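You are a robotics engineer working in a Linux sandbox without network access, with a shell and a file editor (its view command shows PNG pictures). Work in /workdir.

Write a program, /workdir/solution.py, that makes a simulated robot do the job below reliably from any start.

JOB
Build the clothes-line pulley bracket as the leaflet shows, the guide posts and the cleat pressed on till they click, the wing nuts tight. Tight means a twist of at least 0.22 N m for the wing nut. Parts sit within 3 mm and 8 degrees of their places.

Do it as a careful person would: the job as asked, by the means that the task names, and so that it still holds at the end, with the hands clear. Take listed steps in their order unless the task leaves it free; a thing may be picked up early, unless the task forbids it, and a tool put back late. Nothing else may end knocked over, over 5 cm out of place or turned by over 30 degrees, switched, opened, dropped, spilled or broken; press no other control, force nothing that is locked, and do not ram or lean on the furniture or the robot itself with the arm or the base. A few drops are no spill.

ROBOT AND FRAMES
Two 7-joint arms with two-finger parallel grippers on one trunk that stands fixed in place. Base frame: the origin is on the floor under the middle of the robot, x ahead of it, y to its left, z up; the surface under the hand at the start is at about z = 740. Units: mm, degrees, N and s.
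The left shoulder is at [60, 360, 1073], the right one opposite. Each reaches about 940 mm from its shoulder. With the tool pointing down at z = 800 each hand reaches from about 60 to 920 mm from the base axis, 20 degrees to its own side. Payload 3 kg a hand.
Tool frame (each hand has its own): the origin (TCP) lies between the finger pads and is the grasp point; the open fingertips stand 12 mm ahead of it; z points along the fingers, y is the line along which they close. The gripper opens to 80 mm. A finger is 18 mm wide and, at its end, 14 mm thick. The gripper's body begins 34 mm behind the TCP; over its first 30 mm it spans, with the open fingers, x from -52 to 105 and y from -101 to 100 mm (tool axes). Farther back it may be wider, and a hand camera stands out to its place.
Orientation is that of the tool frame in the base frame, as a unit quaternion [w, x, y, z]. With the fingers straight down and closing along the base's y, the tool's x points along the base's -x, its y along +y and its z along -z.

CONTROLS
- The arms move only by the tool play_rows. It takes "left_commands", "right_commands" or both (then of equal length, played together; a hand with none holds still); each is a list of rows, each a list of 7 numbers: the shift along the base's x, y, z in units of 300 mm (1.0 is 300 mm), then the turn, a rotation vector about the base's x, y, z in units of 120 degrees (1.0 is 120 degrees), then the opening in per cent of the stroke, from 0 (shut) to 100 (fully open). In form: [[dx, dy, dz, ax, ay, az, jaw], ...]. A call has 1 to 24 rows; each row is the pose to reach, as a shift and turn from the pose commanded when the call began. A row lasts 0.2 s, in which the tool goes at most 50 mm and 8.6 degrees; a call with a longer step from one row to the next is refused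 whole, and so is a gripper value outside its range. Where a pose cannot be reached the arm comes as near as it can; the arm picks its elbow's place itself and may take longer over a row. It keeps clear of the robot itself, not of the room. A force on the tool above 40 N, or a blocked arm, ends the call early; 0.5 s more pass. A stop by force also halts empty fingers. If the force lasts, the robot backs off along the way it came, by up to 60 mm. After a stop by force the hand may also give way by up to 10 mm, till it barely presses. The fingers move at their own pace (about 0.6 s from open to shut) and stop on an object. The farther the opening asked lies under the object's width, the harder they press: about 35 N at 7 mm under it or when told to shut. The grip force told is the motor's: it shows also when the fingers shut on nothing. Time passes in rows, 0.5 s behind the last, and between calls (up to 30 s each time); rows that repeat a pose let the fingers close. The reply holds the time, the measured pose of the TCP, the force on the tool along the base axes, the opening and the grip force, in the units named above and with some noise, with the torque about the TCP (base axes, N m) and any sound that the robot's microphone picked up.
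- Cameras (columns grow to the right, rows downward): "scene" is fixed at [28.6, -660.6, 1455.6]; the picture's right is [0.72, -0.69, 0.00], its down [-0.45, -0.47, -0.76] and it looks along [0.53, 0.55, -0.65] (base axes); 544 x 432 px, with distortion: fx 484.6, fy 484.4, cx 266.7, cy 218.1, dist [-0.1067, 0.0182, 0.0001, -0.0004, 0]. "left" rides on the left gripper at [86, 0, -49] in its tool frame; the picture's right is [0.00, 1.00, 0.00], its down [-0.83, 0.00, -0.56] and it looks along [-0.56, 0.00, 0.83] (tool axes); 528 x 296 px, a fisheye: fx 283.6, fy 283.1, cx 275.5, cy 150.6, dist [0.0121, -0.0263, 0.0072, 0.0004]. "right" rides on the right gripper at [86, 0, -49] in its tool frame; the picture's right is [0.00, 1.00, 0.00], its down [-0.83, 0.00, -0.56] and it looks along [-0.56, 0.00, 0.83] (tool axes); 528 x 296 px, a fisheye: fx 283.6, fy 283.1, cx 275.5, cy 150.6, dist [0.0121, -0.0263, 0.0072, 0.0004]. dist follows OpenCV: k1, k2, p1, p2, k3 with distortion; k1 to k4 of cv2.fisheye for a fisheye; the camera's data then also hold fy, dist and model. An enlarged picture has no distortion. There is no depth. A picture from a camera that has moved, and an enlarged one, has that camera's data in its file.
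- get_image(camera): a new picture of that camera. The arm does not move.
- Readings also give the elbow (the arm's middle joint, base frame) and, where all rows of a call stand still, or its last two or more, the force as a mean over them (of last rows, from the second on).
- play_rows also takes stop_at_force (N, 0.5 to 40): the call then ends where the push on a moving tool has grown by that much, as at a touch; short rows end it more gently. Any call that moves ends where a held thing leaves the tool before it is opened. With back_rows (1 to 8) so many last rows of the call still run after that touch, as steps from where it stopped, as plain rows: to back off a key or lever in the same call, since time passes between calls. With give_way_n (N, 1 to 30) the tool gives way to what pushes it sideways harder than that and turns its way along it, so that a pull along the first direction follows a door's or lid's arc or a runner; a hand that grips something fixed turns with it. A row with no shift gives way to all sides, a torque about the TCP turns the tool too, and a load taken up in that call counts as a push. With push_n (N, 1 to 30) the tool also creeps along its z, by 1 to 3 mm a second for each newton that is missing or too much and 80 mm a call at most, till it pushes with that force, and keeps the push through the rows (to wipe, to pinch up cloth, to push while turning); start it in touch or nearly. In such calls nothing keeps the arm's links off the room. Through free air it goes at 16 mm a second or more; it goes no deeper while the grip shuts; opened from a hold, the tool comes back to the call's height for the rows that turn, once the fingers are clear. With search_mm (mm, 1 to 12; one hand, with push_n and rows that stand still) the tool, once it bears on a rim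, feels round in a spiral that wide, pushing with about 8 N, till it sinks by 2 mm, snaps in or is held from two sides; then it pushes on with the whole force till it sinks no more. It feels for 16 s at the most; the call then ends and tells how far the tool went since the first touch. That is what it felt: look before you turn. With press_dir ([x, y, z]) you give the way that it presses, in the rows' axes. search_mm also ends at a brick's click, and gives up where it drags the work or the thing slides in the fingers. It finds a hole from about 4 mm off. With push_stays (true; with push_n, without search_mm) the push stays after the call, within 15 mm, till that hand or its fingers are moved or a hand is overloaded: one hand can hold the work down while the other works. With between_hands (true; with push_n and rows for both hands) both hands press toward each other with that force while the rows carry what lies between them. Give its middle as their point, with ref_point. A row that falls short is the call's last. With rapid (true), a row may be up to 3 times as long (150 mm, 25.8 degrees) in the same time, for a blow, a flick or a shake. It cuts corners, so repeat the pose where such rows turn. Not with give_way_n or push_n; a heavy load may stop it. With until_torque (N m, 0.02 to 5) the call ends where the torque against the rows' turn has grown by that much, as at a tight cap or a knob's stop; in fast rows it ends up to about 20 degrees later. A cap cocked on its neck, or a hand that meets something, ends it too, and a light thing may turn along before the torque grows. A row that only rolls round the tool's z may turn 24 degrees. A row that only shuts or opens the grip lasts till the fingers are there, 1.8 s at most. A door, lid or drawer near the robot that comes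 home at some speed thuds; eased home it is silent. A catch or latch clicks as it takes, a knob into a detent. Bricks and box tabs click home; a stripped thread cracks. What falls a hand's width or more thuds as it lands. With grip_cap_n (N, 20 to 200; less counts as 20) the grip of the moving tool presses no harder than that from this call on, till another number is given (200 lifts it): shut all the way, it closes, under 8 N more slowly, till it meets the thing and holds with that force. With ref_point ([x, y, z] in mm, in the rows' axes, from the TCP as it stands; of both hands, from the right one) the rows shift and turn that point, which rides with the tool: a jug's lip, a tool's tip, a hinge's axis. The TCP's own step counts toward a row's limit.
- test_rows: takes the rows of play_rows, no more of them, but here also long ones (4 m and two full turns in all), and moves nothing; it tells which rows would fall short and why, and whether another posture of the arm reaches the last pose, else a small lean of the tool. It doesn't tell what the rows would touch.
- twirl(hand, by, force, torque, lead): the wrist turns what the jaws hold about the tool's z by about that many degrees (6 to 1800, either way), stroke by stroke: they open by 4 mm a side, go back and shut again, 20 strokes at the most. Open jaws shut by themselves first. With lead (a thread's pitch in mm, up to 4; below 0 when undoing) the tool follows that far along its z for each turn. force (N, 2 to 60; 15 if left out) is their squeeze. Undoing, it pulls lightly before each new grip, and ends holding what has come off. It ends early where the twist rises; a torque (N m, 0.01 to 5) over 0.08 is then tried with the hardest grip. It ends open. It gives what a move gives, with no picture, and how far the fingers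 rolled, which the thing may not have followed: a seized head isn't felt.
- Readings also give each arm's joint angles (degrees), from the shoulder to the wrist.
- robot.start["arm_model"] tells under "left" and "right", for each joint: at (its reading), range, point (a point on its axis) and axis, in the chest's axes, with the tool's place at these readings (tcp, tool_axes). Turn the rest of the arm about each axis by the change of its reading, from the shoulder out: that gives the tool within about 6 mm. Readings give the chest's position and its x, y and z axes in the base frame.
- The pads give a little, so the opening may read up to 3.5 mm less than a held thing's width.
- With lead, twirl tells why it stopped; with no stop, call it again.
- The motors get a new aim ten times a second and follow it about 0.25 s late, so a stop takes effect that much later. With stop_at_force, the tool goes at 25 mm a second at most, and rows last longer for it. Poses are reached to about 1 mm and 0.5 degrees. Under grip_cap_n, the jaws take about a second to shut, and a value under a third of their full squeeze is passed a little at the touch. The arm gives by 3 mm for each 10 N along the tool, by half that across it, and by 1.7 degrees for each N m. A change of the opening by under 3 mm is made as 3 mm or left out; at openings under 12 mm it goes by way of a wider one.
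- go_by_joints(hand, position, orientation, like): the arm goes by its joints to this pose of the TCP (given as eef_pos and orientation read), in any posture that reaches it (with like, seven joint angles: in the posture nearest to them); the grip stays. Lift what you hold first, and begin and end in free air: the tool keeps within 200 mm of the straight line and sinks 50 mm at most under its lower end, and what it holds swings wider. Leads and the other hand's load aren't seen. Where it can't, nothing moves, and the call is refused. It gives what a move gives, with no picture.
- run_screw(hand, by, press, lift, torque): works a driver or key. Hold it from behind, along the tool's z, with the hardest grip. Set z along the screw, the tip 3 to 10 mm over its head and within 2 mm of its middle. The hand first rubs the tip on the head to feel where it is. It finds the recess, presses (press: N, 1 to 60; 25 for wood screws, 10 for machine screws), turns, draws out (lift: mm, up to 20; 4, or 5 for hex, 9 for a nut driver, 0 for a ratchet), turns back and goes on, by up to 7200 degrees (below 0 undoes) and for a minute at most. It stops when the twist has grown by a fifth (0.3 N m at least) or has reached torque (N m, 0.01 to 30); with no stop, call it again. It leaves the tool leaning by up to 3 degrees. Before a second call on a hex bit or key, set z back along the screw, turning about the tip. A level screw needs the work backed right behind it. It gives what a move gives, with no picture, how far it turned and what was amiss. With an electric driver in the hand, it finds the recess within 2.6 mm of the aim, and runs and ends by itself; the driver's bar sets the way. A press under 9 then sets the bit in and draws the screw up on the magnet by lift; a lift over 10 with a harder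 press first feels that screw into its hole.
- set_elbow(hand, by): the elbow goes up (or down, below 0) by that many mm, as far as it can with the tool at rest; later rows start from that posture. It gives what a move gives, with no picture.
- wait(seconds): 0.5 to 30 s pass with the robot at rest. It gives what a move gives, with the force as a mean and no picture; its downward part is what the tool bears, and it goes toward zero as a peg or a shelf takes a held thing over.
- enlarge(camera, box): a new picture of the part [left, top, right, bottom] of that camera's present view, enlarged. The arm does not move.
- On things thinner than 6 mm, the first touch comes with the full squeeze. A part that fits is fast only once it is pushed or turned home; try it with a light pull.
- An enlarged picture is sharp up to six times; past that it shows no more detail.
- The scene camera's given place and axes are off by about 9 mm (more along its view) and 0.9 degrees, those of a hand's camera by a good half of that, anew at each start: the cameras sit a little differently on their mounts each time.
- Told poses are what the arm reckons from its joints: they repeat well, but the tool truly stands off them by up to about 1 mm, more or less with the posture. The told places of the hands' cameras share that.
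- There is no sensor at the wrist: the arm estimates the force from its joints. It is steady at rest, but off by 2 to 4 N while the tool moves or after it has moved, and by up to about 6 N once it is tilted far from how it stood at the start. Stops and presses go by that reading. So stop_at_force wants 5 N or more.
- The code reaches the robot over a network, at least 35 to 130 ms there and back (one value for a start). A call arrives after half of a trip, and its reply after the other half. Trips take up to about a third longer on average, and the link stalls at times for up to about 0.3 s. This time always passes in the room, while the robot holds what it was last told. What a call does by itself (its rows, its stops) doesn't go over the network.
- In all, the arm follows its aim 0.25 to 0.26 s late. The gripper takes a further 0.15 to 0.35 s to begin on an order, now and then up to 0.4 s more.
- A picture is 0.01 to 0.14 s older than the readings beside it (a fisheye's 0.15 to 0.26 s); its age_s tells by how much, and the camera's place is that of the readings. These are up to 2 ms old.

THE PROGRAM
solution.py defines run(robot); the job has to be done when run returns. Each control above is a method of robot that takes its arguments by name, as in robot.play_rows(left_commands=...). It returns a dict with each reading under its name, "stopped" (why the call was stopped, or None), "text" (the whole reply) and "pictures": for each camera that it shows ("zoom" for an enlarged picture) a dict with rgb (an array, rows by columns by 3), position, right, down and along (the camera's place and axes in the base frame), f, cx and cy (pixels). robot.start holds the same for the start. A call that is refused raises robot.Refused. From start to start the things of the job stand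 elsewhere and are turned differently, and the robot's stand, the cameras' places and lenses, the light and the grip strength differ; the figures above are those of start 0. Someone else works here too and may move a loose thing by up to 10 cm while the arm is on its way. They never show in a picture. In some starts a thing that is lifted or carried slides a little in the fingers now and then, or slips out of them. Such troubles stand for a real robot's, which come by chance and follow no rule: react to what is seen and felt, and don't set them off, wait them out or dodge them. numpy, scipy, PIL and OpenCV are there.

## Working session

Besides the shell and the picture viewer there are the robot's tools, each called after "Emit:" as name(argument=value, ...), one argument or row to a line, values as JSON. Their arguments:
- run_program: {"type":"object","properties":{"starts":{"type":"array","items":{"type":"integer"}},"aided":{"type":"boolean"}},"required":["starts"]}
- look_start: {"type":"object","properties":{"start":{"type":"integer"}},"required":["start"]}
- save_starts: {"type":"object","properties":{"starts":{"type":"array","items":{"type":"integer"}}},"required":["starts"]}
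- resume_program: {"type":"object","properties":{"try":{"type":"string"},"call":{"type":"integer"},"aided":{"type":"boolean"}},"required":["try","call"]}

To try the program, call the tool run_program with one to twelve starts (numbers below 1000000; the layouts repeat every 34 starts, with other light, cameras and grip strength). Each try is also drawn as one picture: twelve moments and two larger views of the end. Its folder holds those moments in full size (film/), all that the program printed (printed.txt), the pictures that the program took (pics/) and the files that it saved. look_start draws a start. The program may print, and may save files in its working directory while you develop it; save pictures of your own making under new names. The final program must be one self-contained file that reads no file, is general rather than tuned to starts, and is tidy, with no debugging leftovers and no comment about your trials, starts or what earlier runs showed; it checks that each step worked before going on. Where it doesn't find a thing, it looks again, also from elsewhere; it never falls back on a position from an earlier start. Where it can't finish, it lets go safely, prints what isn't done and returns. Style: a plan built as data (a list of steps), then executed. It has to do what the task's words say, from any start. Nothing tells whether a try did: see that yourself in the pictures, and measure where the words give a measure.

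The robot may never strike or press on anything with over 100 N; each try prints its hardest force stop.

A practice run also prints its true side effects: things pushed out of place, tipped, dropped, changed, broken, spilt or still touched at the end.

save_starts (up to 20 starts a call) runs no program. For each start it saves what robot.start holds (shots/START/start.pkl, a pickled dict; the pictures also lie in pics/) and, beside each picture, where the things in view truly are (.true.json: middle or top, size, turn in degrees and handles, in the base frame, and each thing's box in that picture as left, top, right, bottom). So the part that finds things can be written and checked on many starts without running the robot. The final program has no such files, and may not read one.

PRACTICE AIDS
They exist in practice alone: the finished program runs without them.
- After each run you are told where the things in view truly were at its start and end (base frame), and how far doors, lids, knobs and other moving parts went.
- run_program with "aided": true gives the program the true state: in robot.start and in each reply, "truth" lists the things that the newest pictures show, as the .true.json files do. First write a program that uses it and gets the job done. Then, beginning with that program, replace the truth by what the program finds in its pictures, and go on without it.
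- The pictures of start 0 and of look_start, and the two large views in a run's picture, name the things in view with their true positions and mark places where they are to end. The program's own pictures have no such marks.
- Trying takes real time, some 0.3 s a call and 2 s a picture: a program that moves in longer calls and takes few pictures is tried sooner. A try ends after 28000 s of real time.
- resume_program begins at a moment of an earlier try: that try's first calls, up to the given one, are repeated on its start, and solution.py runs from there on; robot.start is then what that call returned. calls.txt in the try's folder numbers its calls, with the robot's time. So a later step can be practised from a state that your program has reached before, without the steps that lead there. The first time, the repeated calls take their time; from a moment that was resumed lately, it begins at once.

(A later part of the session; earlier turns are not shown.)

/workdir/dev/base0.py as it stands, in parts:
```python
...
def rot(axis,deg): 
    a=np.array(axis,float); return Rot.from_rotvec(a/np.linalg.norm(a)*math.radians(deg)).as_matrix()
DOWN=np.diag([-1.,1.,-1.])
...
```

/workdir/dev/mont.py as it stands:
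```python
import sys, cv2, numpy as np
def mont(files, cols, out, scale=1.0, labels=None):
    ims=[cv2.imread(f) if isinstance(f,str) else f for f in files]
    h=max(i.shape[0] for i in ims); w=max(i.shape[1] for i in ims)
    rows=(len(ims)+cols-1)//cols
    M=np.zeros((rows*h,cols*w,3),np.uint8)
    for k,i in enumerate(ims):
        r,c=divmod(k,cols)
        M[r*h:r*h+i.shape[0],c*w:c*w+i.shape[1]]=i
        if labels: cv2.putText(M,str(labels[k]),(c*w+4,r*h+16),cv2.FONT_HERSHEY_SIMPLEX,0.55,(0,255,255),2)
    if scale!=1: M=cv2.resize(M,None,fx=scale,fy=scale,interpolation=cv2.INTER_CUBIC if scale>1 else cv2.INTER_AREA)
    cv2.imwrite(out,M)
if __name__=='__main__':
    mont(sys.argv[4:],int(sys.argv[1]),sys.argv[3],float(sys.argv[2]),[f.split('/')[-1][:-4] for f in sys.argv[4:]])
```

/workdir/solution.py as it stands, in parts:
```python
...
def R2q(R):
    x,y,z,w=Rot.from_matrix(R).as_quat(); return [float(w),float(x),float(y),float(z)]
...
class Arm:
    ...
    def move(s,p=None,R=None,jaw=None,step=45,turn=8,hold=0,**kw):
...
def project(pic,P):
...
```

View /workdir/dev/a.png

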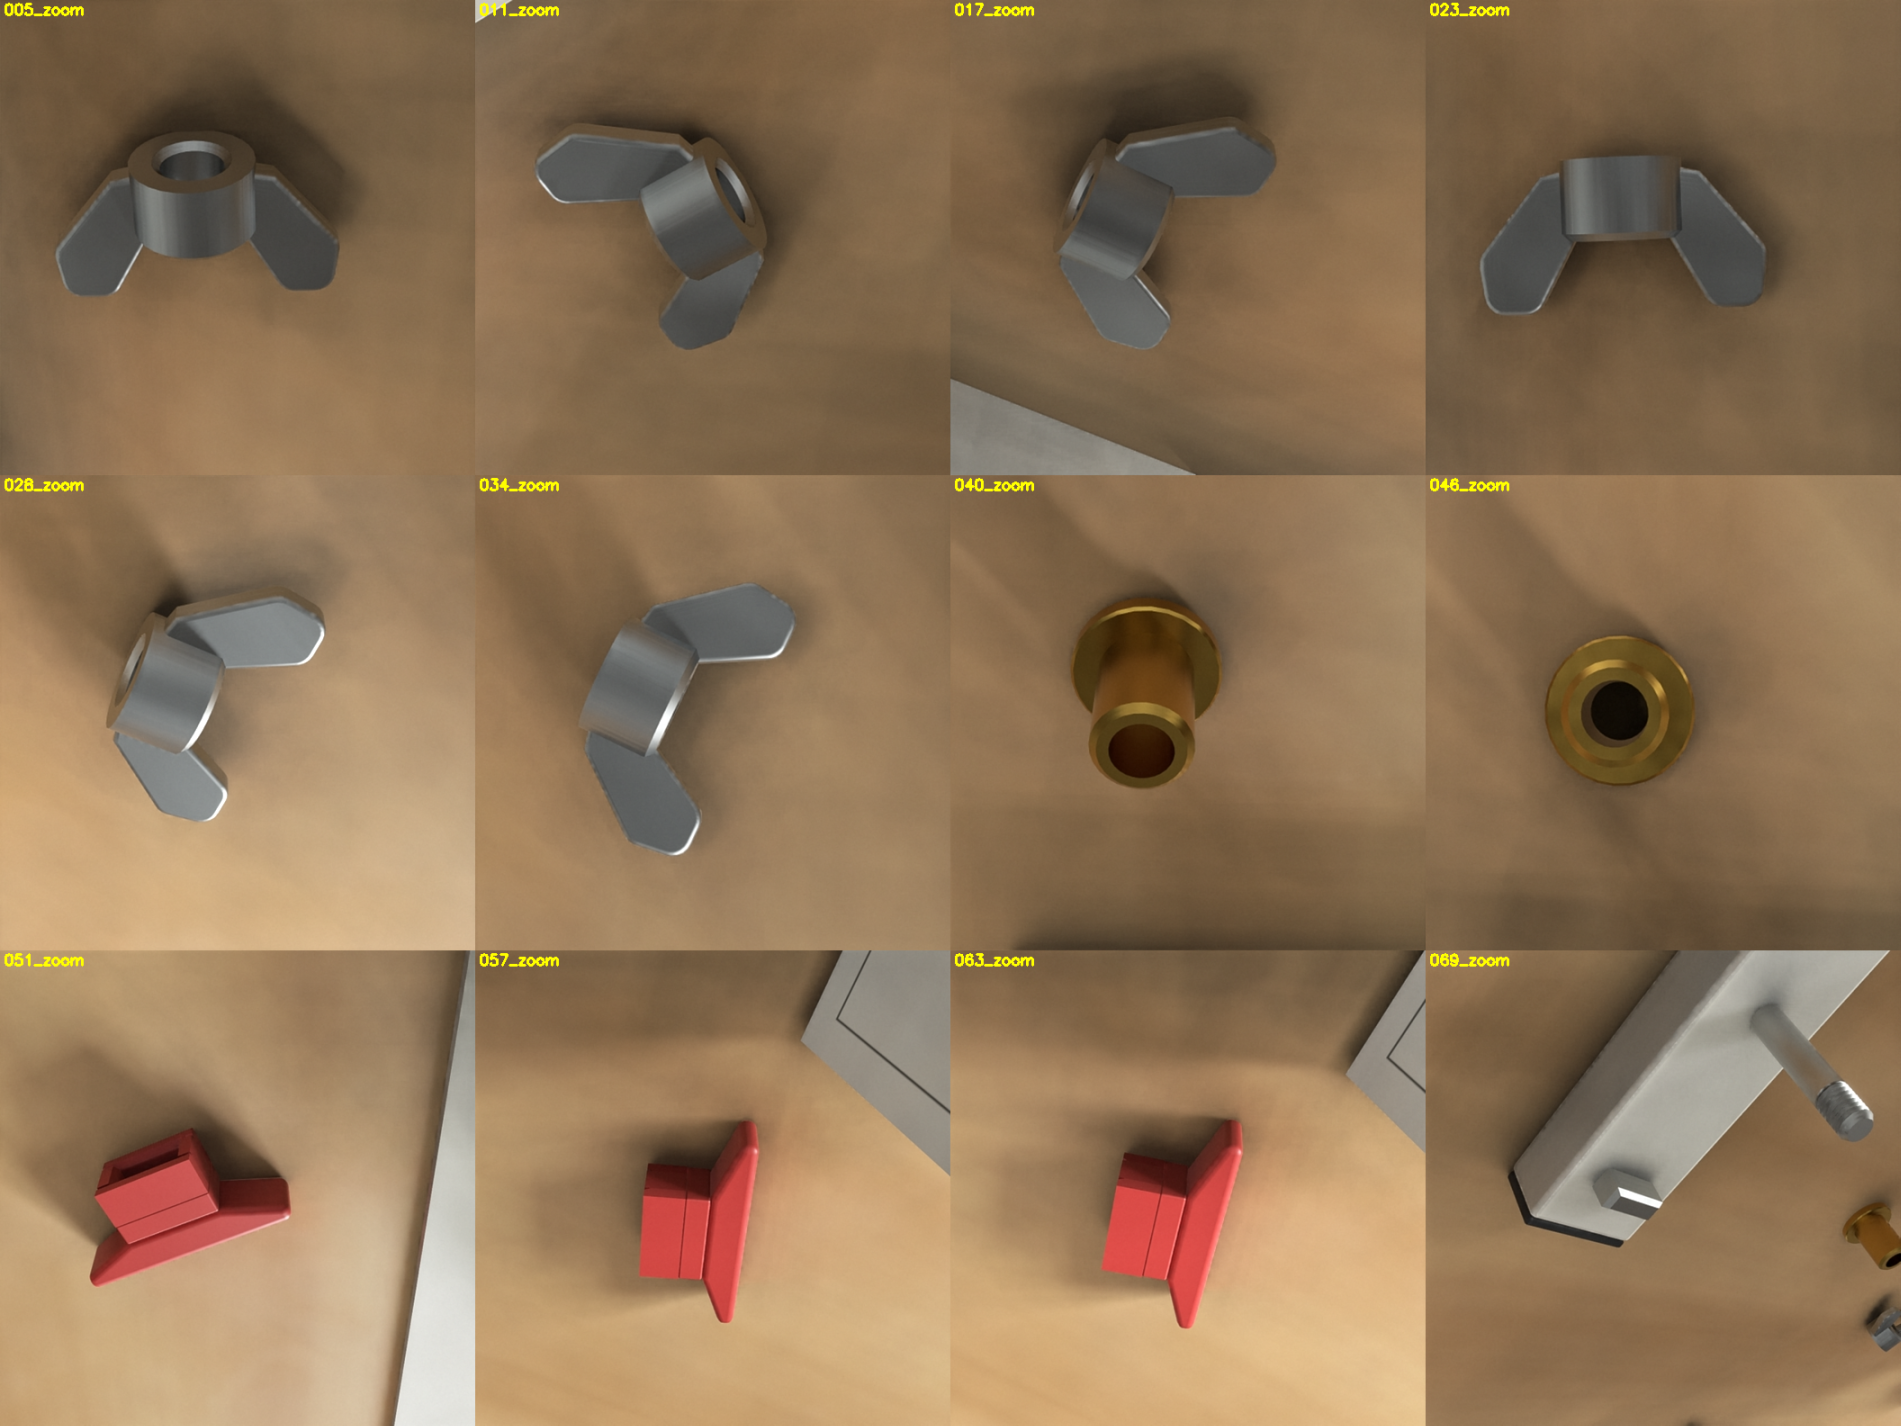

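View /workdir/dev/b.png

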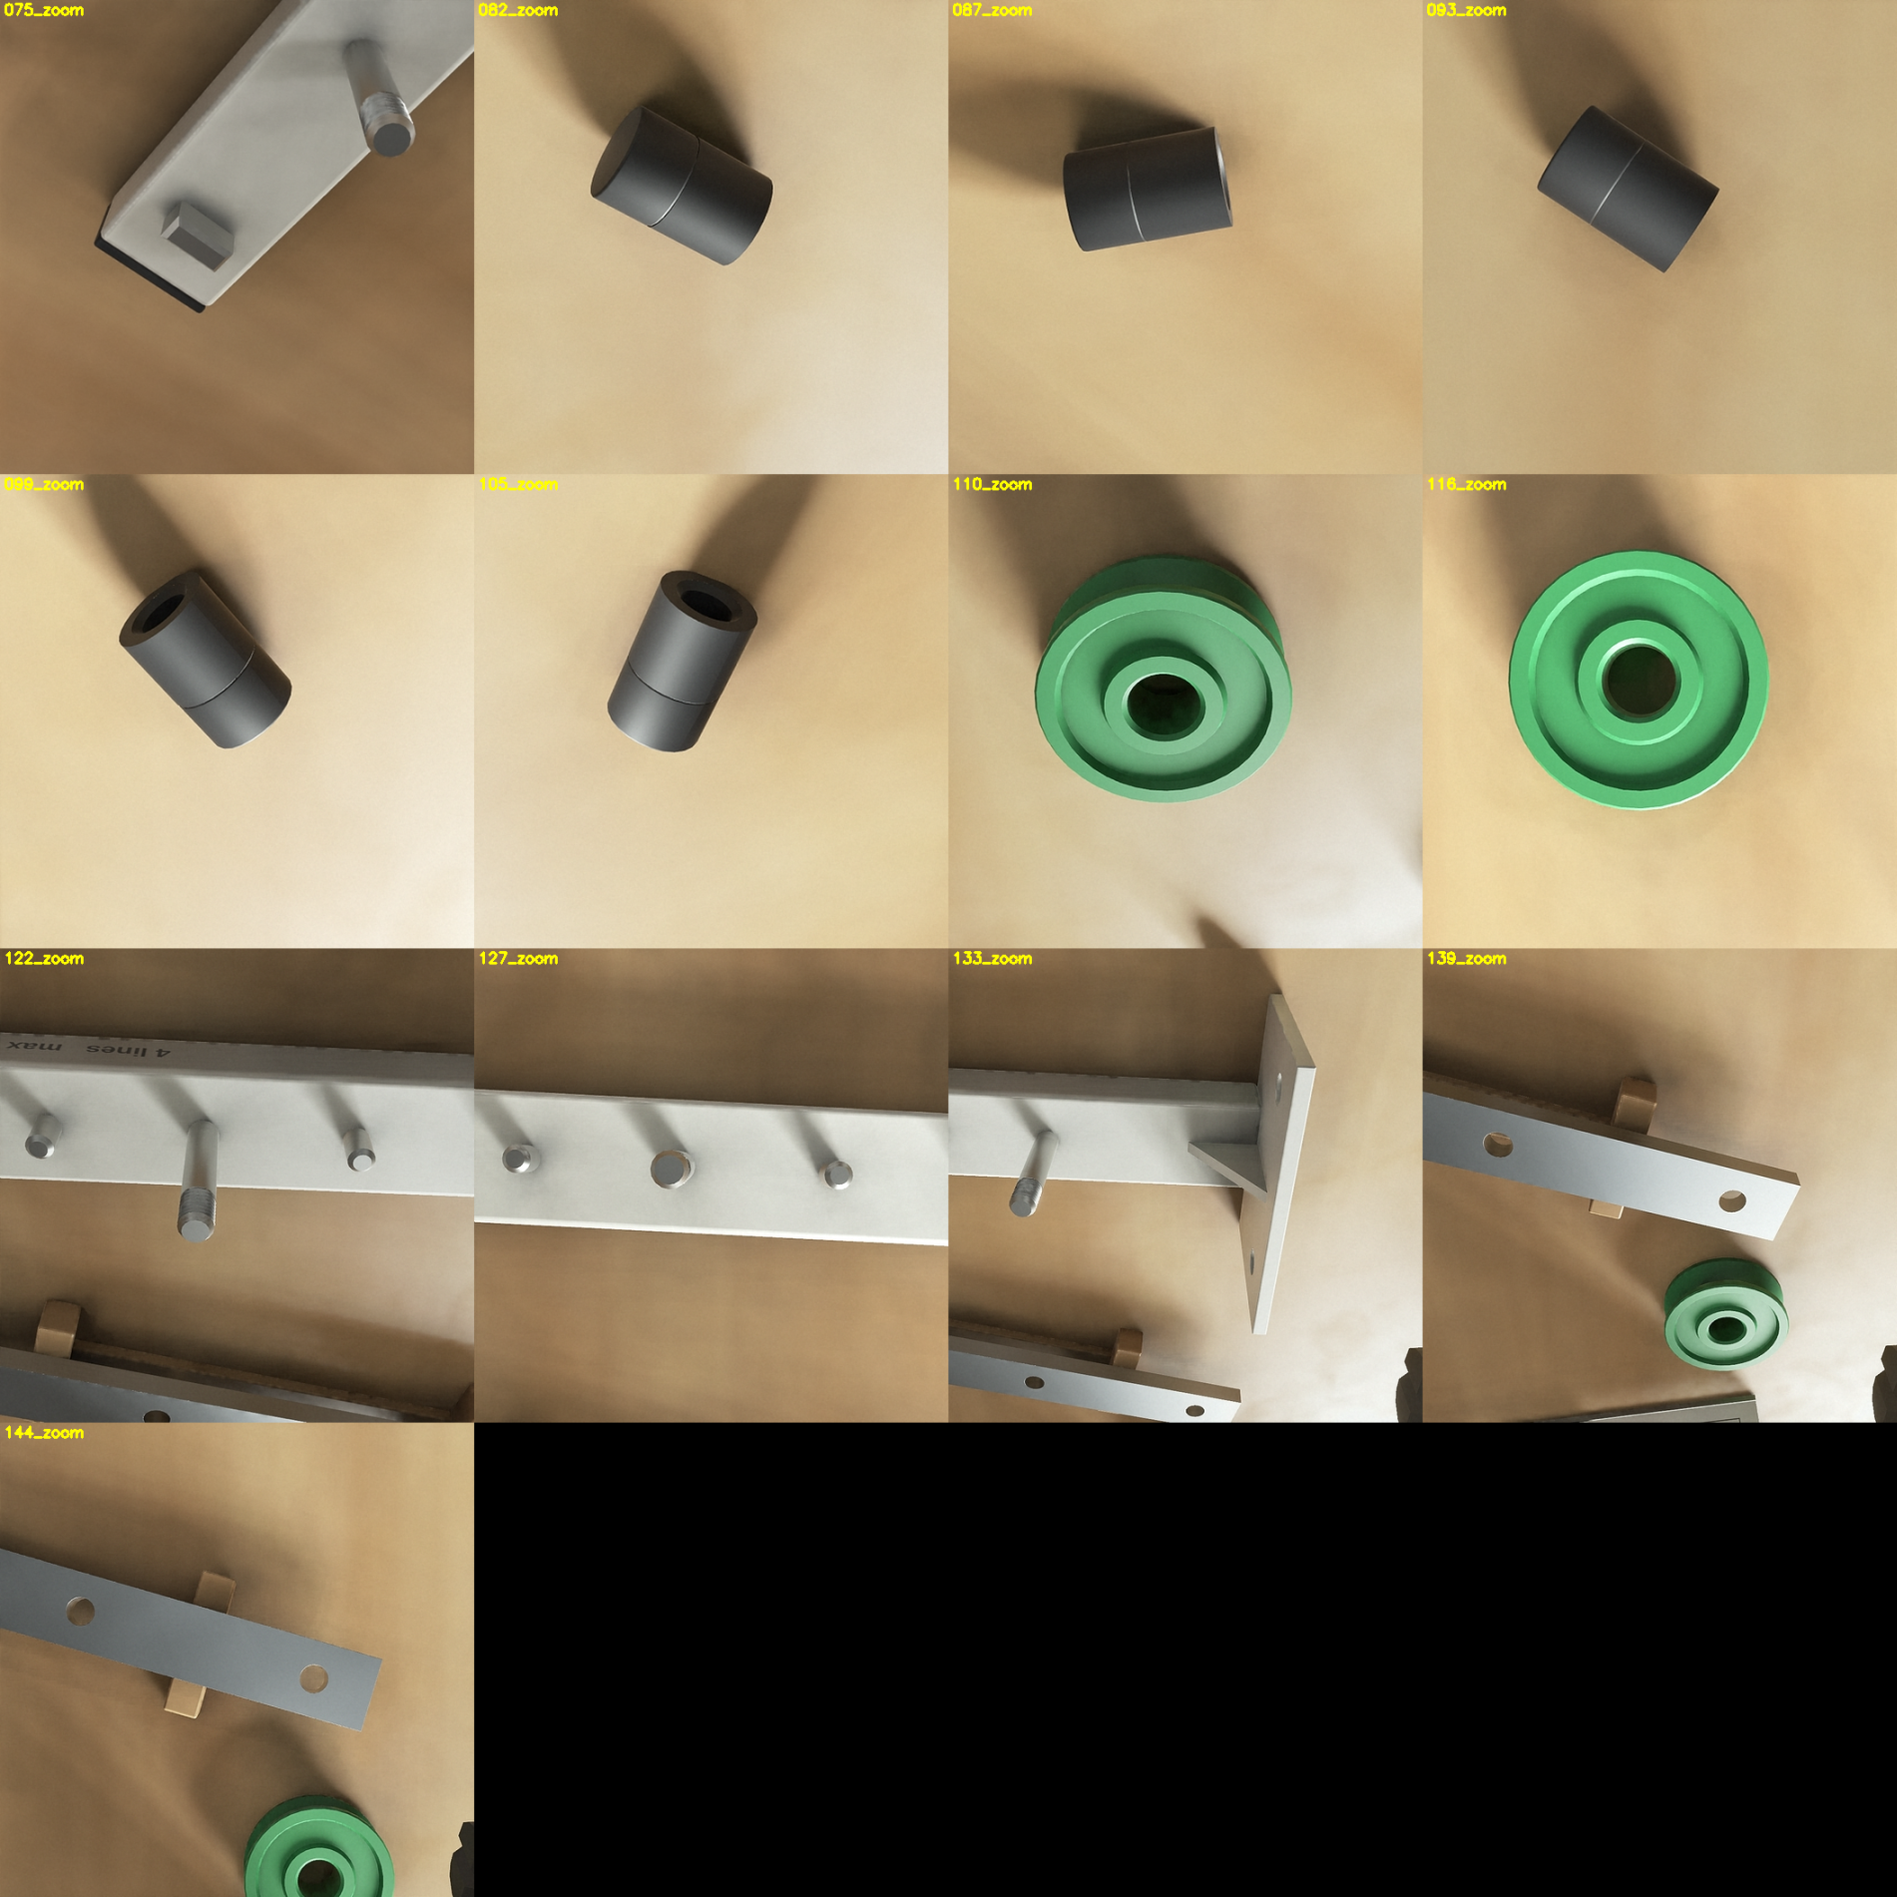

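```bash
cd /workdir; cat > dev/kin0.py <<'E'
def rodr(a,t):
    K=np.array([[0,-a[2],a[1]],[a[2],0,-a[0]],[-a[1],a[0],0]])
    return np.eye(3)+math.sin(t)*K+(1-math.cos(t))*K@K
class Kin:
    def __init__(s,start,hand):
        m=start['arm_model'][hand]; s.c=np.array(start['chest position'],float)
        s.at=np.array(m['at']); s.lo,s.hi=np.array(m['range']).T
        s.pt=np.array(m['point'])+s.c; s.ax=np.array(m['axis']); s.ax/=np.linalg.norm(s.ax,axis=1)[:,None]
        s.tcp=np.array(m['tcp'])+s.c; s.R=np.array(m['tool_axes']).T
    def fk(s,q):
        R=np.eye(3); t=np.zeros(3); P=[];A=[]
        for i in range(7):
            P.append(R@s.pt[i]+t); A.append(R@s.ax[i])
            r=rodr(s.ax[i],math.radians(q[i]-s.at[i])); t=t+R@(s.pt[i]-r@s.pt[i]); R=R@r
        return R@s.tcp+t,R@s.R,np.array(P),np.array(A)
    def ik(s,p,R,q0,margin=6,it=80):
        q=np.array(q0,float); mid=(s.lo+s.hi)/2; hw=(s.hi-s.lo)/2
        for k in range(it):
            t,r,P,A=s.fk(q)
            e=np.r_[(p-t)/200,Rot.from_matrix(R@r.T).as_rotvec()]
            J=np.vstack([np.cross(A,t-P).T/200,A.T])
            Ji=J.T@np.linalg.inv(J@J.T+1e-3*np.eye(6))
            u=(q-mid)/hw; g=-0.4*u**5; g[2]-=0.1*u[2]
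            dq=Ji@e+((np.eye(7)-Ji@J)@g if k<it-15 else 0)
            dq*=min(1,0.4/np.abs(dq).max())
            q=np.clip(q+np.degrees(dq),s.lo+margin,s.hi-margin)
        return q,np.linalg.norm(e)*200
def pose(yaw,tau=0):
    # yaw: heading of the tool's x (camera side)
    return rot([0,0,1],yaw-180)@rot([0,1,0],tau)@DOWN
E
cat dev/base0.py dev/kin0.py > dev/lib0.py; cd dev; python3 - <<'E'
from lib0 import *
st=pickle.load(open('../shots/0/start.pkl','rb'))
K=Kin(st,'right')
print(pose(0,60).round(2))
print(K.fk([0.1, 15.2, -2.2, 142.9, 1.5, 21.9, -3.4])[:2])
for r in [400,500,600,700,800,860]:
  for yaw in [0,30,60,90,120,-30,-60,-90,-120]:
    p=np.array([60+r,-360,762.]); R=pose(yaw,65)
    best=None
    for q7 in [-170,-90,0,90]:
        q,e=K.ik(p,R,[0,30,0,110,0,50,q7])
        mg=min((q-K.lo).min(),(K.hi-q).min())
        if e<1 and (best is None or mg>best[0]): best=(mg,q)
    print(r,yaw,None if best is None else (round(best[0]),best[1].round(), K.fk(best[1])[2][[3,4],2].round()))
E
```

```text
[[ 0.5   0.    0.87]
 [ 0.   -1.    0.  ]
 [ 0.87  0.   -0.5 ]]
(array([ 529.8365126 , -379.07332806,  824.01594461]), array([[-1.00000001e+00,  2.02305119e-04,  3.22384918e-04],
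       [ 2.02219878e-04,  9.99999950e-01, -2.64427489e-04],
       [-3.22438397e-04, -2.64402257e-04, -9.99999993e-01]]))
400 0 None
400 30 (21, array([-57.,  34.,  33., 153., 130.,  52., -15.]), array([1295.,  926.]))
400 60 (29, array([-41.,  32.,  18., 145.,  92.,  55.,   4.]), array([1301.,  929.]))
400 90 (41, array([-16.,  35.,  -5., 133.,  66.,  73.,  11.]), array([1285.,  928.]))
400 120 (55, array([-10.,  41.,  -7., 119.,  42.,  83.,  11.]), array([1257.,  928.]))
400 -30 (21, array([  56.,   34.,  -33.,  153., -130.,   52.,   15.]), array([1296.,  927.]))
400 -60 (29, array([ 42.,  32., -18., 145., -92.,  55.,  -4.]), array([1300.,  929.]))
400 -90 (41, array([ 17.,  35.,   5., 133., -66.,  72., -11.]), array([1285.,  928.]))
400 -120 (55, array([ 11.,  41.,   6., 119., -42.,  83., -11.]), array([1257.,  928.]))
500 0 None
500 30 (31, array([-43.,  37.,  29., 138., 133.,  47.,  -6.]), array([1281.,  929.]))
500 60 (44, array([-38.,  38.,  21., 130.,  90.,  51.,  14.]), array([1273.,  927.]))
500 90 (56, array([-21.,  43.,   3., 116.,  63.,  72.,  22.]), array([1250.,  923.]))
500 120 (48, array([-15.,  51.,  -1.,  97.,  40.,  89.,  21.]), array([1208.,  924.]))
500 -30 (31, array([  42.,   37.,  -28.,  138., -133.,   47.,    6.]), array([1281.,  929.]))
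500 -60 (44, array([ 39.,  39., -22., 130., -90.,  51., -14.]), array([1273.,  927.]))
500 -90 (56, array([ 22.,  43.,  -4., 116., -62.,  71., -22.]), array([1250.,  923.]))
500 -120 (48, array([ 16.,  51.,  -1.,  98., -39.,  88., -22.]), array([1208.,  923.]))
600 0 None
600 30 (33, array([-35.,  44.,  27., 120., 131.,  39.,   2.]), array([1249.,  929.]))
600 60 (54, array([-26.,  45.,  14., 113.,  89.,  53.,  25.]), array([1240.,  922.]))
600 90 (46, array([-17.,  53.,   2.,  95.,  62.,  76.,  32.]), array([1199.,  917.]))
600 120 (32, array([-15.,  67.,   1.,  67.,  40.,  99.,  32.]), array([1123.,  917.]))
600 -30 (33, array([  34.,   44.,  -27.,  120., -131.,   39.,   -2.]), array([1249.,  929.]))
600 -60 (54, array([ 26.,  45., -14., 113., -89.,  53., -25.]), array([1240.,  922.]))
600 -90 (46, array([ 15.,  53.,   0.,  95., -64.,  77., -32.]), array([1199.,  917.]))
600 -120 (32, array([ 15.,  67.,  -2.,  67., -40.,  99., -32.]), array([1123.,  917.]))
700 0 None
700 30 (40, array([-29.,  54.,  27.,  99., 124.,  29.,  11.]), array([1198.,  928.]))
700 60 (44, array([-20.,  55.,  11.,  92.,  84.,  53.,  38.]), array([1186.,  913.]))
700 90 (31, array([-15.,  68.,   1.,  66.,  62.,  82.,  45.]), array([1113.,  906.]))
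700 120 None
700 -30 (40, array([  27.,   53.,  -25.,   99., -124.,   31.,  -12.]), array([1201.,  927.]))
700 -60 (44, array([ 20.,  55., -12.,  92., -83.,  52., -38.]), array([1186.,  913.]))
700 -90 (31, array([ 16.,  68.,  -3.,  66., -60.,  81., -45.]), array([1113.,  906.]))
700 -120 None
800 0 None
800 30 (33, array([-18.,  66.,  23.,  73., 108.,  24.,  32.]), array([1132.,  917.]))
800 60 (27, array([-13.,  72.,   6.,  61.,  78.,  56.,  54.]), array([1095.,  896.]))
800 90 None
800 120 None
800 -30 (33, array([  17.,   66.,  -21.,   74., -109.,   24.,  -33.]), array([1133.,  917.]))
800 -60 (27, array([ 14.,  72.,  -7.,  61., -77.,  55., -54.]), array([1095.,  896.]))
800 -90 None
800 -120 None
860 0 (9, array([   7.,   90.,  -22.,   49.,   -9.,  -24., -148.]), array([999., 782.]))
860 30 (22, array([-8., 77., 14., 51., 95., 24., 55.]), array([1064.,  896.]))
860 60 None
860 90 None
860 120 None
860 -30 (22, array([  8.,  77., -13.,  51., -96.,  25., -55.]), array([1064.,  896.]))
860 -60 None
860 -90 None
860 -120 None
```

```bash
cd /workdir; cat dev/lib0.py > solution.py; cat >> solution.py <<'E'
def run(robot):
    A=Arm(robot,'right'); t0=time.time()
    A.move([400,-60,900],pose(90,0),jaw=25)
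    for tau in [0,-15,-20,-25,-30,-40,30,45,55,60,65,70,75,85]:
        R=pose(90,tau)
        A.move([400,-20 if tau>0 else -120,850],R)
        lo=max(12,-34*math.cos(math.radians(tau))+(52 if tau>0 else 105)*abs(math.sin(math.radians(tau))))
        A.move([A.p[0],A.p[1],740+lo+(15 if tau<60 else 35)],hold=1)
        rep=A.move([A.p[0],A.p[1],745],step=3,stop_at_force=6)
        print('TAU',tau,rep['right_eef_pos'],rep['right_force'],rep['right_moment'],rep['right_joint angles'],rep['stopped'],time.time()-t0)
        if tau in(0,65): print(rep['text']); robot.get_image(camera='right');robot.enlarge(camera='right',box=[176,196,376,296])
        A.move([A.p[0],A.p[1],850])
E
```

```text
(no output)
```

Emit:
run_program(
  starts=[14],
)

```text
start 14: the program ran to its end; ended at 90 s after 61 calls; force stops 0; side effects: none; picture: runs/005_start14/film.png
truly, at the start (base frame, mm): pulley bracket arm middle [448.0, 294.0, 771.0], turned -84.0 degrees; keeper bar middle [700.0, 100.0, 758.0], turned -90.0 degrees; flanged bush middle [696.0, -89.0, 751.0], turned -28.0 degrees; line pulley middle [774.0, 160.0, 748.0], turned 100.0 degrees; flanged bush middle [751.0, -87.0, 751.0], turned -112.0 degrees; line pulley middle [729.0, 514.0, 748.0], turned -86.0 degrees; flanged bush middle [480.0, -215.0, 751.0], turned 12.0 degrees; line pulley middle [577.0, 153.0, 748.0], turned 127.0 degrees; flanged bush middle [606.0, 7.0, 751.0], turned -122.0 degrees; line pulley middle [672.0, 320.0, 748.0], turned -5.0 degrees; wing nut middle [813.0, 23.0, 748.0], turned -110.0 degrees; wing nut middle [641.0, -66.0, 748.0], turned 172.0 degrees; wing nut middle [713.0, -186.0, 748.0], turned -116.0 degrees; wing nut middle [787.0, 84.0, 748.0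], turned 16.0 degrees; guide post middle [856.0, 360.0, 747.0], turned -122.0 degrees; guide post middle [727.0, 400.0, 747.0], turned -52.0 degrees
truly, at the end (base frame, mm): pulley bracket arm middle [448.0, 294.0, 771.0], turned -84.0 degrees; keeper bar middle [700.0, 100.0, 758.0], turned -90.0 degrees; flanged bush middle [696.0, -89.0, 751.0], turned -28.0 degrees; line pulley middle [774.0, 160.0, 748.0], turned 100.0 degrees; flanged bush middle [751.0, -87.0, 751.0], turned -112.0 degrees; line pulley middle [729.0, 514.0, 748.0], turned -86.0 degrees; flanged bush middle [480.0, -215.0, 751.0], turned 12.0 degrees; line pulley middle [577.0, 153.0, 748.0], turned 127.0 degrees; flanged bush middle [606.0, 7.0, 751.0], turned -122.0 degrees; line pulley middle [672.0, 320.0, 748.0], turned -5.0 degrees; wing nut middle [813.0, 23.0, 748.0], turned -110.0 degrees; wing nut middle [641.0, -66.0, 748.0], turned 172.0 degrees; wing nut middle [713.0, -186.0, 748.0], turned -116.0 degrees; wing nut middle [787.0, 84.0, 748.0], turned 16.0 degrees; guide post middle [856.0, 360.0, 747.0], turned -122.0 degrees; guide post middle [727.0, 400.0, 747.0], turned -52.0 degrees
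22.0] stopped in row 15 (right hand): the force on the tool changed by as much as was asked; the commanded pose now lies on the row's line, as far along as the tool got 72.92941641807556
time: 68.8
left_eef_pos: [442.6, 267.3, 1091.0]
left_orientation: [0.0, 0.0, 1.0, 0.0]
left_force: [1.3, -0.4, 0.3]
left_moment: [0.04, 0.14, -0.01]
left_gripper_width: 80.0
left_grip_force: 0.1
left_joint angles: [5.6, -28.3, 7.3, 143.8, 3.8, 64.4, 10.4]
left_elbow: [-18.0, 357.0, 1389.9]
right_eef_pos: [399.7, -20.0, 768.2]
right_orientation: [-0.382, 0.597, 0.595, 0.378]
right_force: [1.0, 2.4, 0.6]
right_moment: [-0.22, -0.09, 0.17]
right_gripper_width: 19.6
right_grip_force: 0.0
right_joint angles: [78.3, 42.9, -43.5, 142.4, 128.3, 84.0, 22.0]
right_elbow: [168.0, -118.1, 1264.1]
right joints allow a turn about the tool's z of: [100.0, -260.0]
chest position: [-0.1, 0.0, 1073.0]
chest axes: [[1.0, 0.0, 0.0], [0.0, 1.0, 0.0], [0.0, 0.0, 1.0]]
stopped in row 15 (right hand): the force on the tool changed by as much as was asked; the commanded pose now lies on the row's line, as far along as the tool got
stopped stopped in row 15 (right hand): the force on the tool changed by as much as was asked; the commanded pose now lies on the row's line, as far along as the tool got
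TAU 70 [400.4, -19.1, 773.3] [0.8, 2.1, -1.0] [0.14, -0.22, 0.28] [75.7, 43.8, -42.3, 142.5, 129.4, 89.7, 19.6] stopped in row 15 (right hand): the force on the tool changed by as much as was asked; the commanded pose now lies on the row's line, as far along as the tool got 81.19749999046326
stopped stopped in row 14 (right hand): the force on the tool changed by as much as was asked; the commanded pose now lies on the row's line, as far along as the tool got
TAU 75 [399.8, -20.6, 778.7] [1.4, 1.8, 0.5] [-0.09, -0.24, 0.32] [72.4, 44.9, -40.8, 142.5, 129.5, 96.0, 18.3] stopped in row 14 (right hand): the force on the tool changed by as much as was asked; the commanded pose now lies on the row's line, as far along as the tool got 87.3686170578003
stopped stopped in row 14 (right hand): the force on the tool changed by as much as was asked; the commanded pose now lies on the row's line, as far along as the tool got
TAU 85 [400.2, -20.0, 787.6] [-0.5, 1.4, -0.9] [0.13, -0.26, 0.12] [67.0, 47.8, -37.6, 141.7, 131.0, 107.0, 15.5] stopped in row 14 (right hand): the force on the tool changed by as much as was asked; the commanded pose now lies on the row's line, as far along as the tool got 92.88683366775513
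```

```bash
cd /workdir; grep -A0 TAU runs/005*/printed.txt; grep -A22 "TAU 0" runs/005*/printed.txt | grep -v "^left"
```

```text
TAU 0 [400.6, -120.1, 752.2] [0.6, 0.1, 0.8] [-0.04, 0.01, 0.03] [107.5, 50.1, -58.3, 141.9, 83.1, 41.2, 70.4] stopped in row 7 (right hand): the force on the tool changed by as much as was asked; the commanded pose now lies on the row's line, as far along as the tool got 10.392950773239136
--
TAU -15 [399.2, -119.8, 754.2] [0.8, -0.3, 1.3] [0.15, 0.07, 0.01] [112.5, 56.4, -60.3, 138.9, 64.9, 44.3, 89.3] stopped in row 7 (right hand): the force on the tool changed by as much as was asked; the commanded pose now lies on the row's line, as far along as the tool got 18.872859001159668
--
TAU -20 [400.0, -119.5, 754.6] [-0.2, -0.4, -1.3] [0.03, -0.09, 0.06] [113.5, 58.7, -60.7, 137.3, 59.3, 46.3, 94.3] stopped in row 7 (right hand): the force on the tool changed by as much as was asked; the commanded pose now lies on the row's line, as far along as the tool got 24.80839252471924
--
TAU -25 [400.3, -120.4, 755.0] [0.3, -0.8, -1.8] [-0.04, 0.05, 0.0] [114.0, 61.1, -61.2, 135.3, 53.8, 49.5, 99.5] stopped in row 7 (right hand): the force on the tool changed by as much as was asked; the commanded pose now lies on the row's line, as far along as the tool got 30.519413471221924
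--
TAU -30 [400.2, -120.1, 755.0] [-0.3, 0.2, -0.8] [-0.07, -0.09, -0.02] [114.6, 63.0, -61.3, 133.6, 49.4, 51.8, 103.0] stopped in row 11 (right hand): the force on the tool changed by as much as was asked; the commanded pose now lies on the row's line, as far along as the tool got 37.05232858657837
--
TAU -40 [399.6, -120.2, 763.9] [-0.7, -0.3, -0.1] [0.01, -0.09, 0.02] [115.8, 67.7, -62.6, 129.0, 40.6, 60.1, 109.6] stopped in row 13 (right hand): the force on the tool changed by as much as was asked; the commanded pose now lies on the row's line, as far along as the tool got 44.170305013656616
--
TAU 30 [400.2, -20.1, 755.0] [0.7, 0.2, 0.5] [-0.01, -0.09, 0.14] [97.9, 43.1, -50.8, 137.1, 111.7, 48.6, 46.8] stopped in row 6 (right hand): the force on the tool changed by as much as was asked; the commanded pose now lies on the row's line, as far along as the tool got 50.19339108467102
--
TAU 45 [400.3, -20.0, 755.0] [0.1, -0.7, 0.9] [-0.07, -0.16, 0.06] [90.9, 42.3, -48.6, 140.1, 123.4, 61.9, 33.2] stopped in row 6 (right hand): the force on the tool changed by as much as was asked; the commanded pose now lies on the row's line, as far along as the tool got 54.21628451347351
--
TAU 55 [399.9, -19.9, 756.7] [0.6, 2.0, -0.6] [-0.02, -0.14, 0.17] [84.6, 42.9, -46.0, 141.2, 126.8, 73.1, 26.7] stopped in row 10 (right hand): the force on the tool changed by as much as was asked; the commanded pose now lies on the row's line, as far along as the tool got 60.7979154586792
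--
TAU 60 [399.8, -20.4, 762.6] [0.8, 2.6, 1.3] [-0.21, -0.02, 0.22] [81.9, 43.0, -45.2, 142.1, 128.2, 79.0, 23.9] stopped in row 16 (right hand): the force on the tool changed by as much as was asked; the commanded pose now lies on the row's line, as far along as the tool got 67.58613681793213
--
TAU 65 [399.7, -20.0, 768.2] [1.0, 2.4, 0.6] [-0.22, -0.09, 0.17] [78.3, 42.9, -43.5, 142.4, 128.3, 84.0, 22.0] stopped in row 15 (right hand): the force on the tool changed by as much as was asked; the commanded pose now lies on the row's line, as far along as the tool got 72.92941641807556
--
TAU 70 [400.4, -19.1, 773.3] [0.8, 2.1, -1.0] [0.14, -0.22, 0.28] [75.7, 43.8, -42.3, 142.5, 129.4, 89.7, 19.6] stopped in row 15 (right hand): the force on the tool changed by as much as was asked; the commanded pose now lies on the row's line, as far along as the tool got 81.19749999046326
--
TAU 75 [399.8, -20.6, 778.7] [1.4, 1.8, 0.5] [-0.09, -0.24, 0.32] [72.4, 44.9, -40.8, 142.5, 129.5, 96.0, 18.3] stopped in row 14 (right hand): the force on the tool changed by as much as was asked; the commanded pose now lies on the row's line, as far along as the tool got 87.3686170578003
--
TAU 85 [400.2, -20.0, 787.6] [-0.5, 1.4, -0.9] [0.13, -0.26, 0.12] [67.0, 47.8, -37.6, 141.7, 131.0, 107.0, 15.5] stopped in row 14 (right hand): the force on the tool changed by as much as was asked; the commanded pose now lies on the row's line, as far along as the tool got 92.88683366775513
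TAU 0 [400.6, -120.1, 752.2] [0.6, 0.1, 0.8] [-0.04, 0.01, 0.03] [107.5, 50.1, -58.3, 141.9, 83.1, 41.2, 70.4] stopped in row 7 (right hand): the force on the tool changed by as much as was asked; the commanded pose now lies on the row's line, as far along as the tool got 10.392950773239136
time: 9.3
right_eef_pos: [400.6, -120.1, 752.2]
right_orientation: [-0.001, 0.706, 0.708, -0.001]
right_force: [0.6, 0.1, 0.8]
right_moment: [-0.04, 0.01, 0.03]
right_gripper_width: 19.6
right_grip_force: 0.7
right_joint angles: [107.5, 50.1, -58.3, 141.9, 83.1, 41.2, 70.4]
right_elbow: [44.9, -80.9, 1242.1]
right joints allow a turn about the tool's z of: [40.0, -360.0]
chest position: [-0.1, 0.0, 1073.0]
chest axes: [[1.0, 0.0, 0.0], [0.0, 1.0, 0.0], [0.0, 0.0, 1.0]]
stopped in row 7 (right hand): the force on the tool changed by as much as was asked; the commanded pose now lies on the row's line, as far along as the tool got
stopped stopped in row 7 (right hand): the force on the tool changed by as much as was asked; the commanded pose now lies on the row's line, as far along as the tool got
```

```bash
cd /workdir; ls runs/005*/pics | grep png; python3 - <<'E'
import sys,glob; sys.path.insert(0,'dev')
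from mont import *
f=sorted(glob.glob('runs/005*/pics/*.png'))[3:]
mont([f[0],f[2],'shots/5/pics/000_left.png',f[1],f[3],'shots/9/pics/000_right.png'],3,'dev/a.png',1.0)
E
```

```text
000_left.png
000_right.png
000_scene.png
006_right.png
007_zoom.png
059_right.png
060_zoom.png
```

View /workdir/dev/a.png

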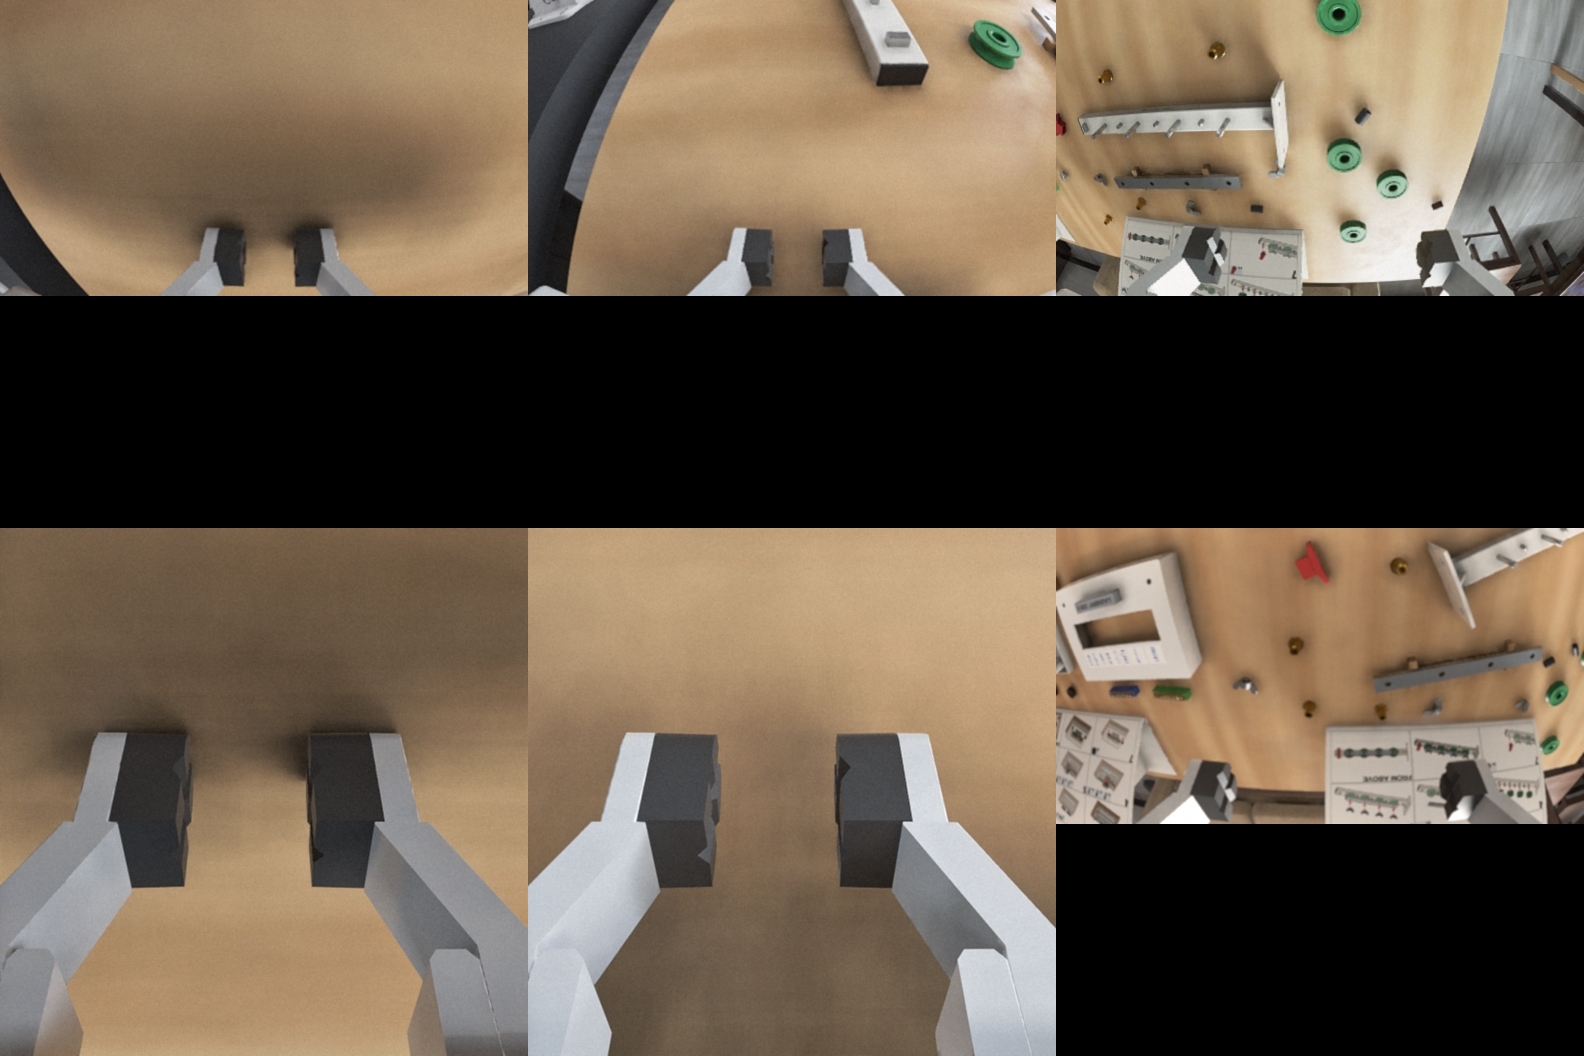

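```bash
cd /workdir; cat >> dev/lib0.py <<'E'
def best_ik(K,p,R,hand):
    best=None
    sg=1 if hand=='right' else -1
    az=math.degrees(math.atan2(p[1]-K.pt[0][1],p[0]-60))*sg
    for q7 in [-170,-80,10,90]:
        q,e=K.ik(np.array(p,float),R,[az,30,0,110,0,50,q7],it=50)
        mg=min((q-K.lo).min(),(K.hi-q).min())-0.2*abs(q[2])-0.1*abs(q[4])
        if e<1 and (best is None or mg>best[0]): best=(mg,q)
    return None if best is None else best[1]
def goj(A,p,R):
    q=best_ik(A.K,p,R,A.h)
    if q is None: print('no ik',p); return None
    rep=A.r.go_by_joints(hand=A.h,position=[float(x) for x in p],orientation=R2q(R),like=[float(x) for x in q])
    A.p=np.array(p,float);A.R=R
    print('GOJ',rep['time'],np.round(p),q.round(),rep[A.h+'_joint angles'],rep[A.h+'_eef_pos'],rep['stopped'])
    return rep
def zoom(A,P,half):
    pic=A.pic0.copy(); 
    pic.update(position=A.p+A.R@[86,0,-49.],right=A.R@[0,1.,0],down=A.R@[-0.827,0,-0.562],along=A.R@[-0.562,0,0.827])
    u,v=project(pic,P)
    return A.r.enlarge(camera=A.h,box=[int(u-half),int(v-half),int(u+half),int(v+half)])
def arms(robot):
    out=[]
    for h in ['left','right']:
        A=Arm(robot,h); A.K=Kin(robot.start,h); A.pic0=robot.start['pictures'][h]; out.append(A)
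    return out
E
cat dev/lib0.py > solution.py; cat >> solution.py <<'E'
def run(robot):
    L,Rr=arms(robot)
    T=robot.start['truth']
    goj(Rr,[380,-520,1100],pose(180))
    for y in [330,0]:
        goj(L,[600,y,1130],pose(180,20)); robot.get_image(camera='left')
        for box in [[146,0,406,260],[-20,-30,300,290],[400,100,528,228]]:
            try:
                r=robot.enlarge(camera='left',box=box); print(box,{k:v for k,v in r['pictures']['zoom'].items() if k in('f','cx','cy')})
            except robot.Refused as e: print('REF',e)
    P=np.array([653,336,757.])
    for yaw,tau,h,ang in [(180,0,130,15),(90,0,130,15),(-90,0,130,15),(-30,0,130,15),(180,0,130,40),(180,0,250,34),(180,30,130,0),(120,30,130,0),(-120,-20,130,45)]:
        R=pose(yaw,tau); hd=np.array([math.cos(math.radians(yaw)),math.sin(math.radians(yaw)),0])
        cam=P+[0,0,h]+hd*h*math.tan(math.radians(ang)); p=cam-R@[86,0,-49.]
        if goj(L,p+[0,0,80],R) is None: continue
        rep=L.move(p,hold=1); print('   ',rep['time'],rep['left_joint angles'],np.array(rep['left_eef_pos'])-p)
        print('VIEW pulley'); zoom(L,P,int(283*40/np.linalg.norm(cam-P)))
        L.move(p+[0,0,80])
    def views(A,name,P,rad,lst):
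      P=np.array(P,float)
      for yaw,tau,h,ang in lst:
        R=pose(yaw,tau); hd=np.array([math.cos(math.radians(yaw)),math.sin(math.radians(yaw)),0])
        cam=P+[0,0,h]+hd*h*math.tan(math.radians(ang)); p=cam-R@[86,0,-49.]
        if goj(A,p+[0,0,60],R) is None: continue
        rep=A.move(p,hold=1); print('   ',rep['time'],rep[A.h+'_joint angles'],np.array(rep[A.h+'_eef_pos'])-p)
        print('VIEW',name); zoom(A,P,int(283*rad/np.linalg.norm(cam-P)))
        A.move(p+[0,0,60])
    views(L,'post',[459,269,747],20,[(180,30,120,0),(146,0,110,50),(-34,0,110,50),(56,0,110,45)])
    for y in [150,70,-20,-100,-180]:
        views(L,'bracket',[492+(y+14)*0.052,y,780],65,[(177,30,150,0),(177,0,130,50)])
    views(L,'bar',[640,120,760],65,[(164,30,150,0),(164,0,130,50)])
    views(L,'bar',[598,-30,760],65,[(164,30,150,0),(164,0,130,50)])
    views(L,'bush',[405,-185,751],20,[(-120,30,120,0),(180,0,110,50)])
    views(L,'nut',[665,-151,748],28,[(90,30,120,0),(90,0,110,50),(180,0,110,50)])
    goj(L,[380,520,1100],pose(180))
    views(Rr,'cleat',[850,-275,750],40,[(180,30,130,0),(180,0,110,50),(-120,0,110,45),(120,0,110,45),(180,0,130,15),(-100,0,130,15),(180,0,230,34)])
    views(Rr,'nut',[527,-379,748],28,[(180,30,120,0),(180,0,110,50),(0,0,110,50),(90,0,110,50),(-90,0,110,50)])
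E
```

```text
(no output)
```

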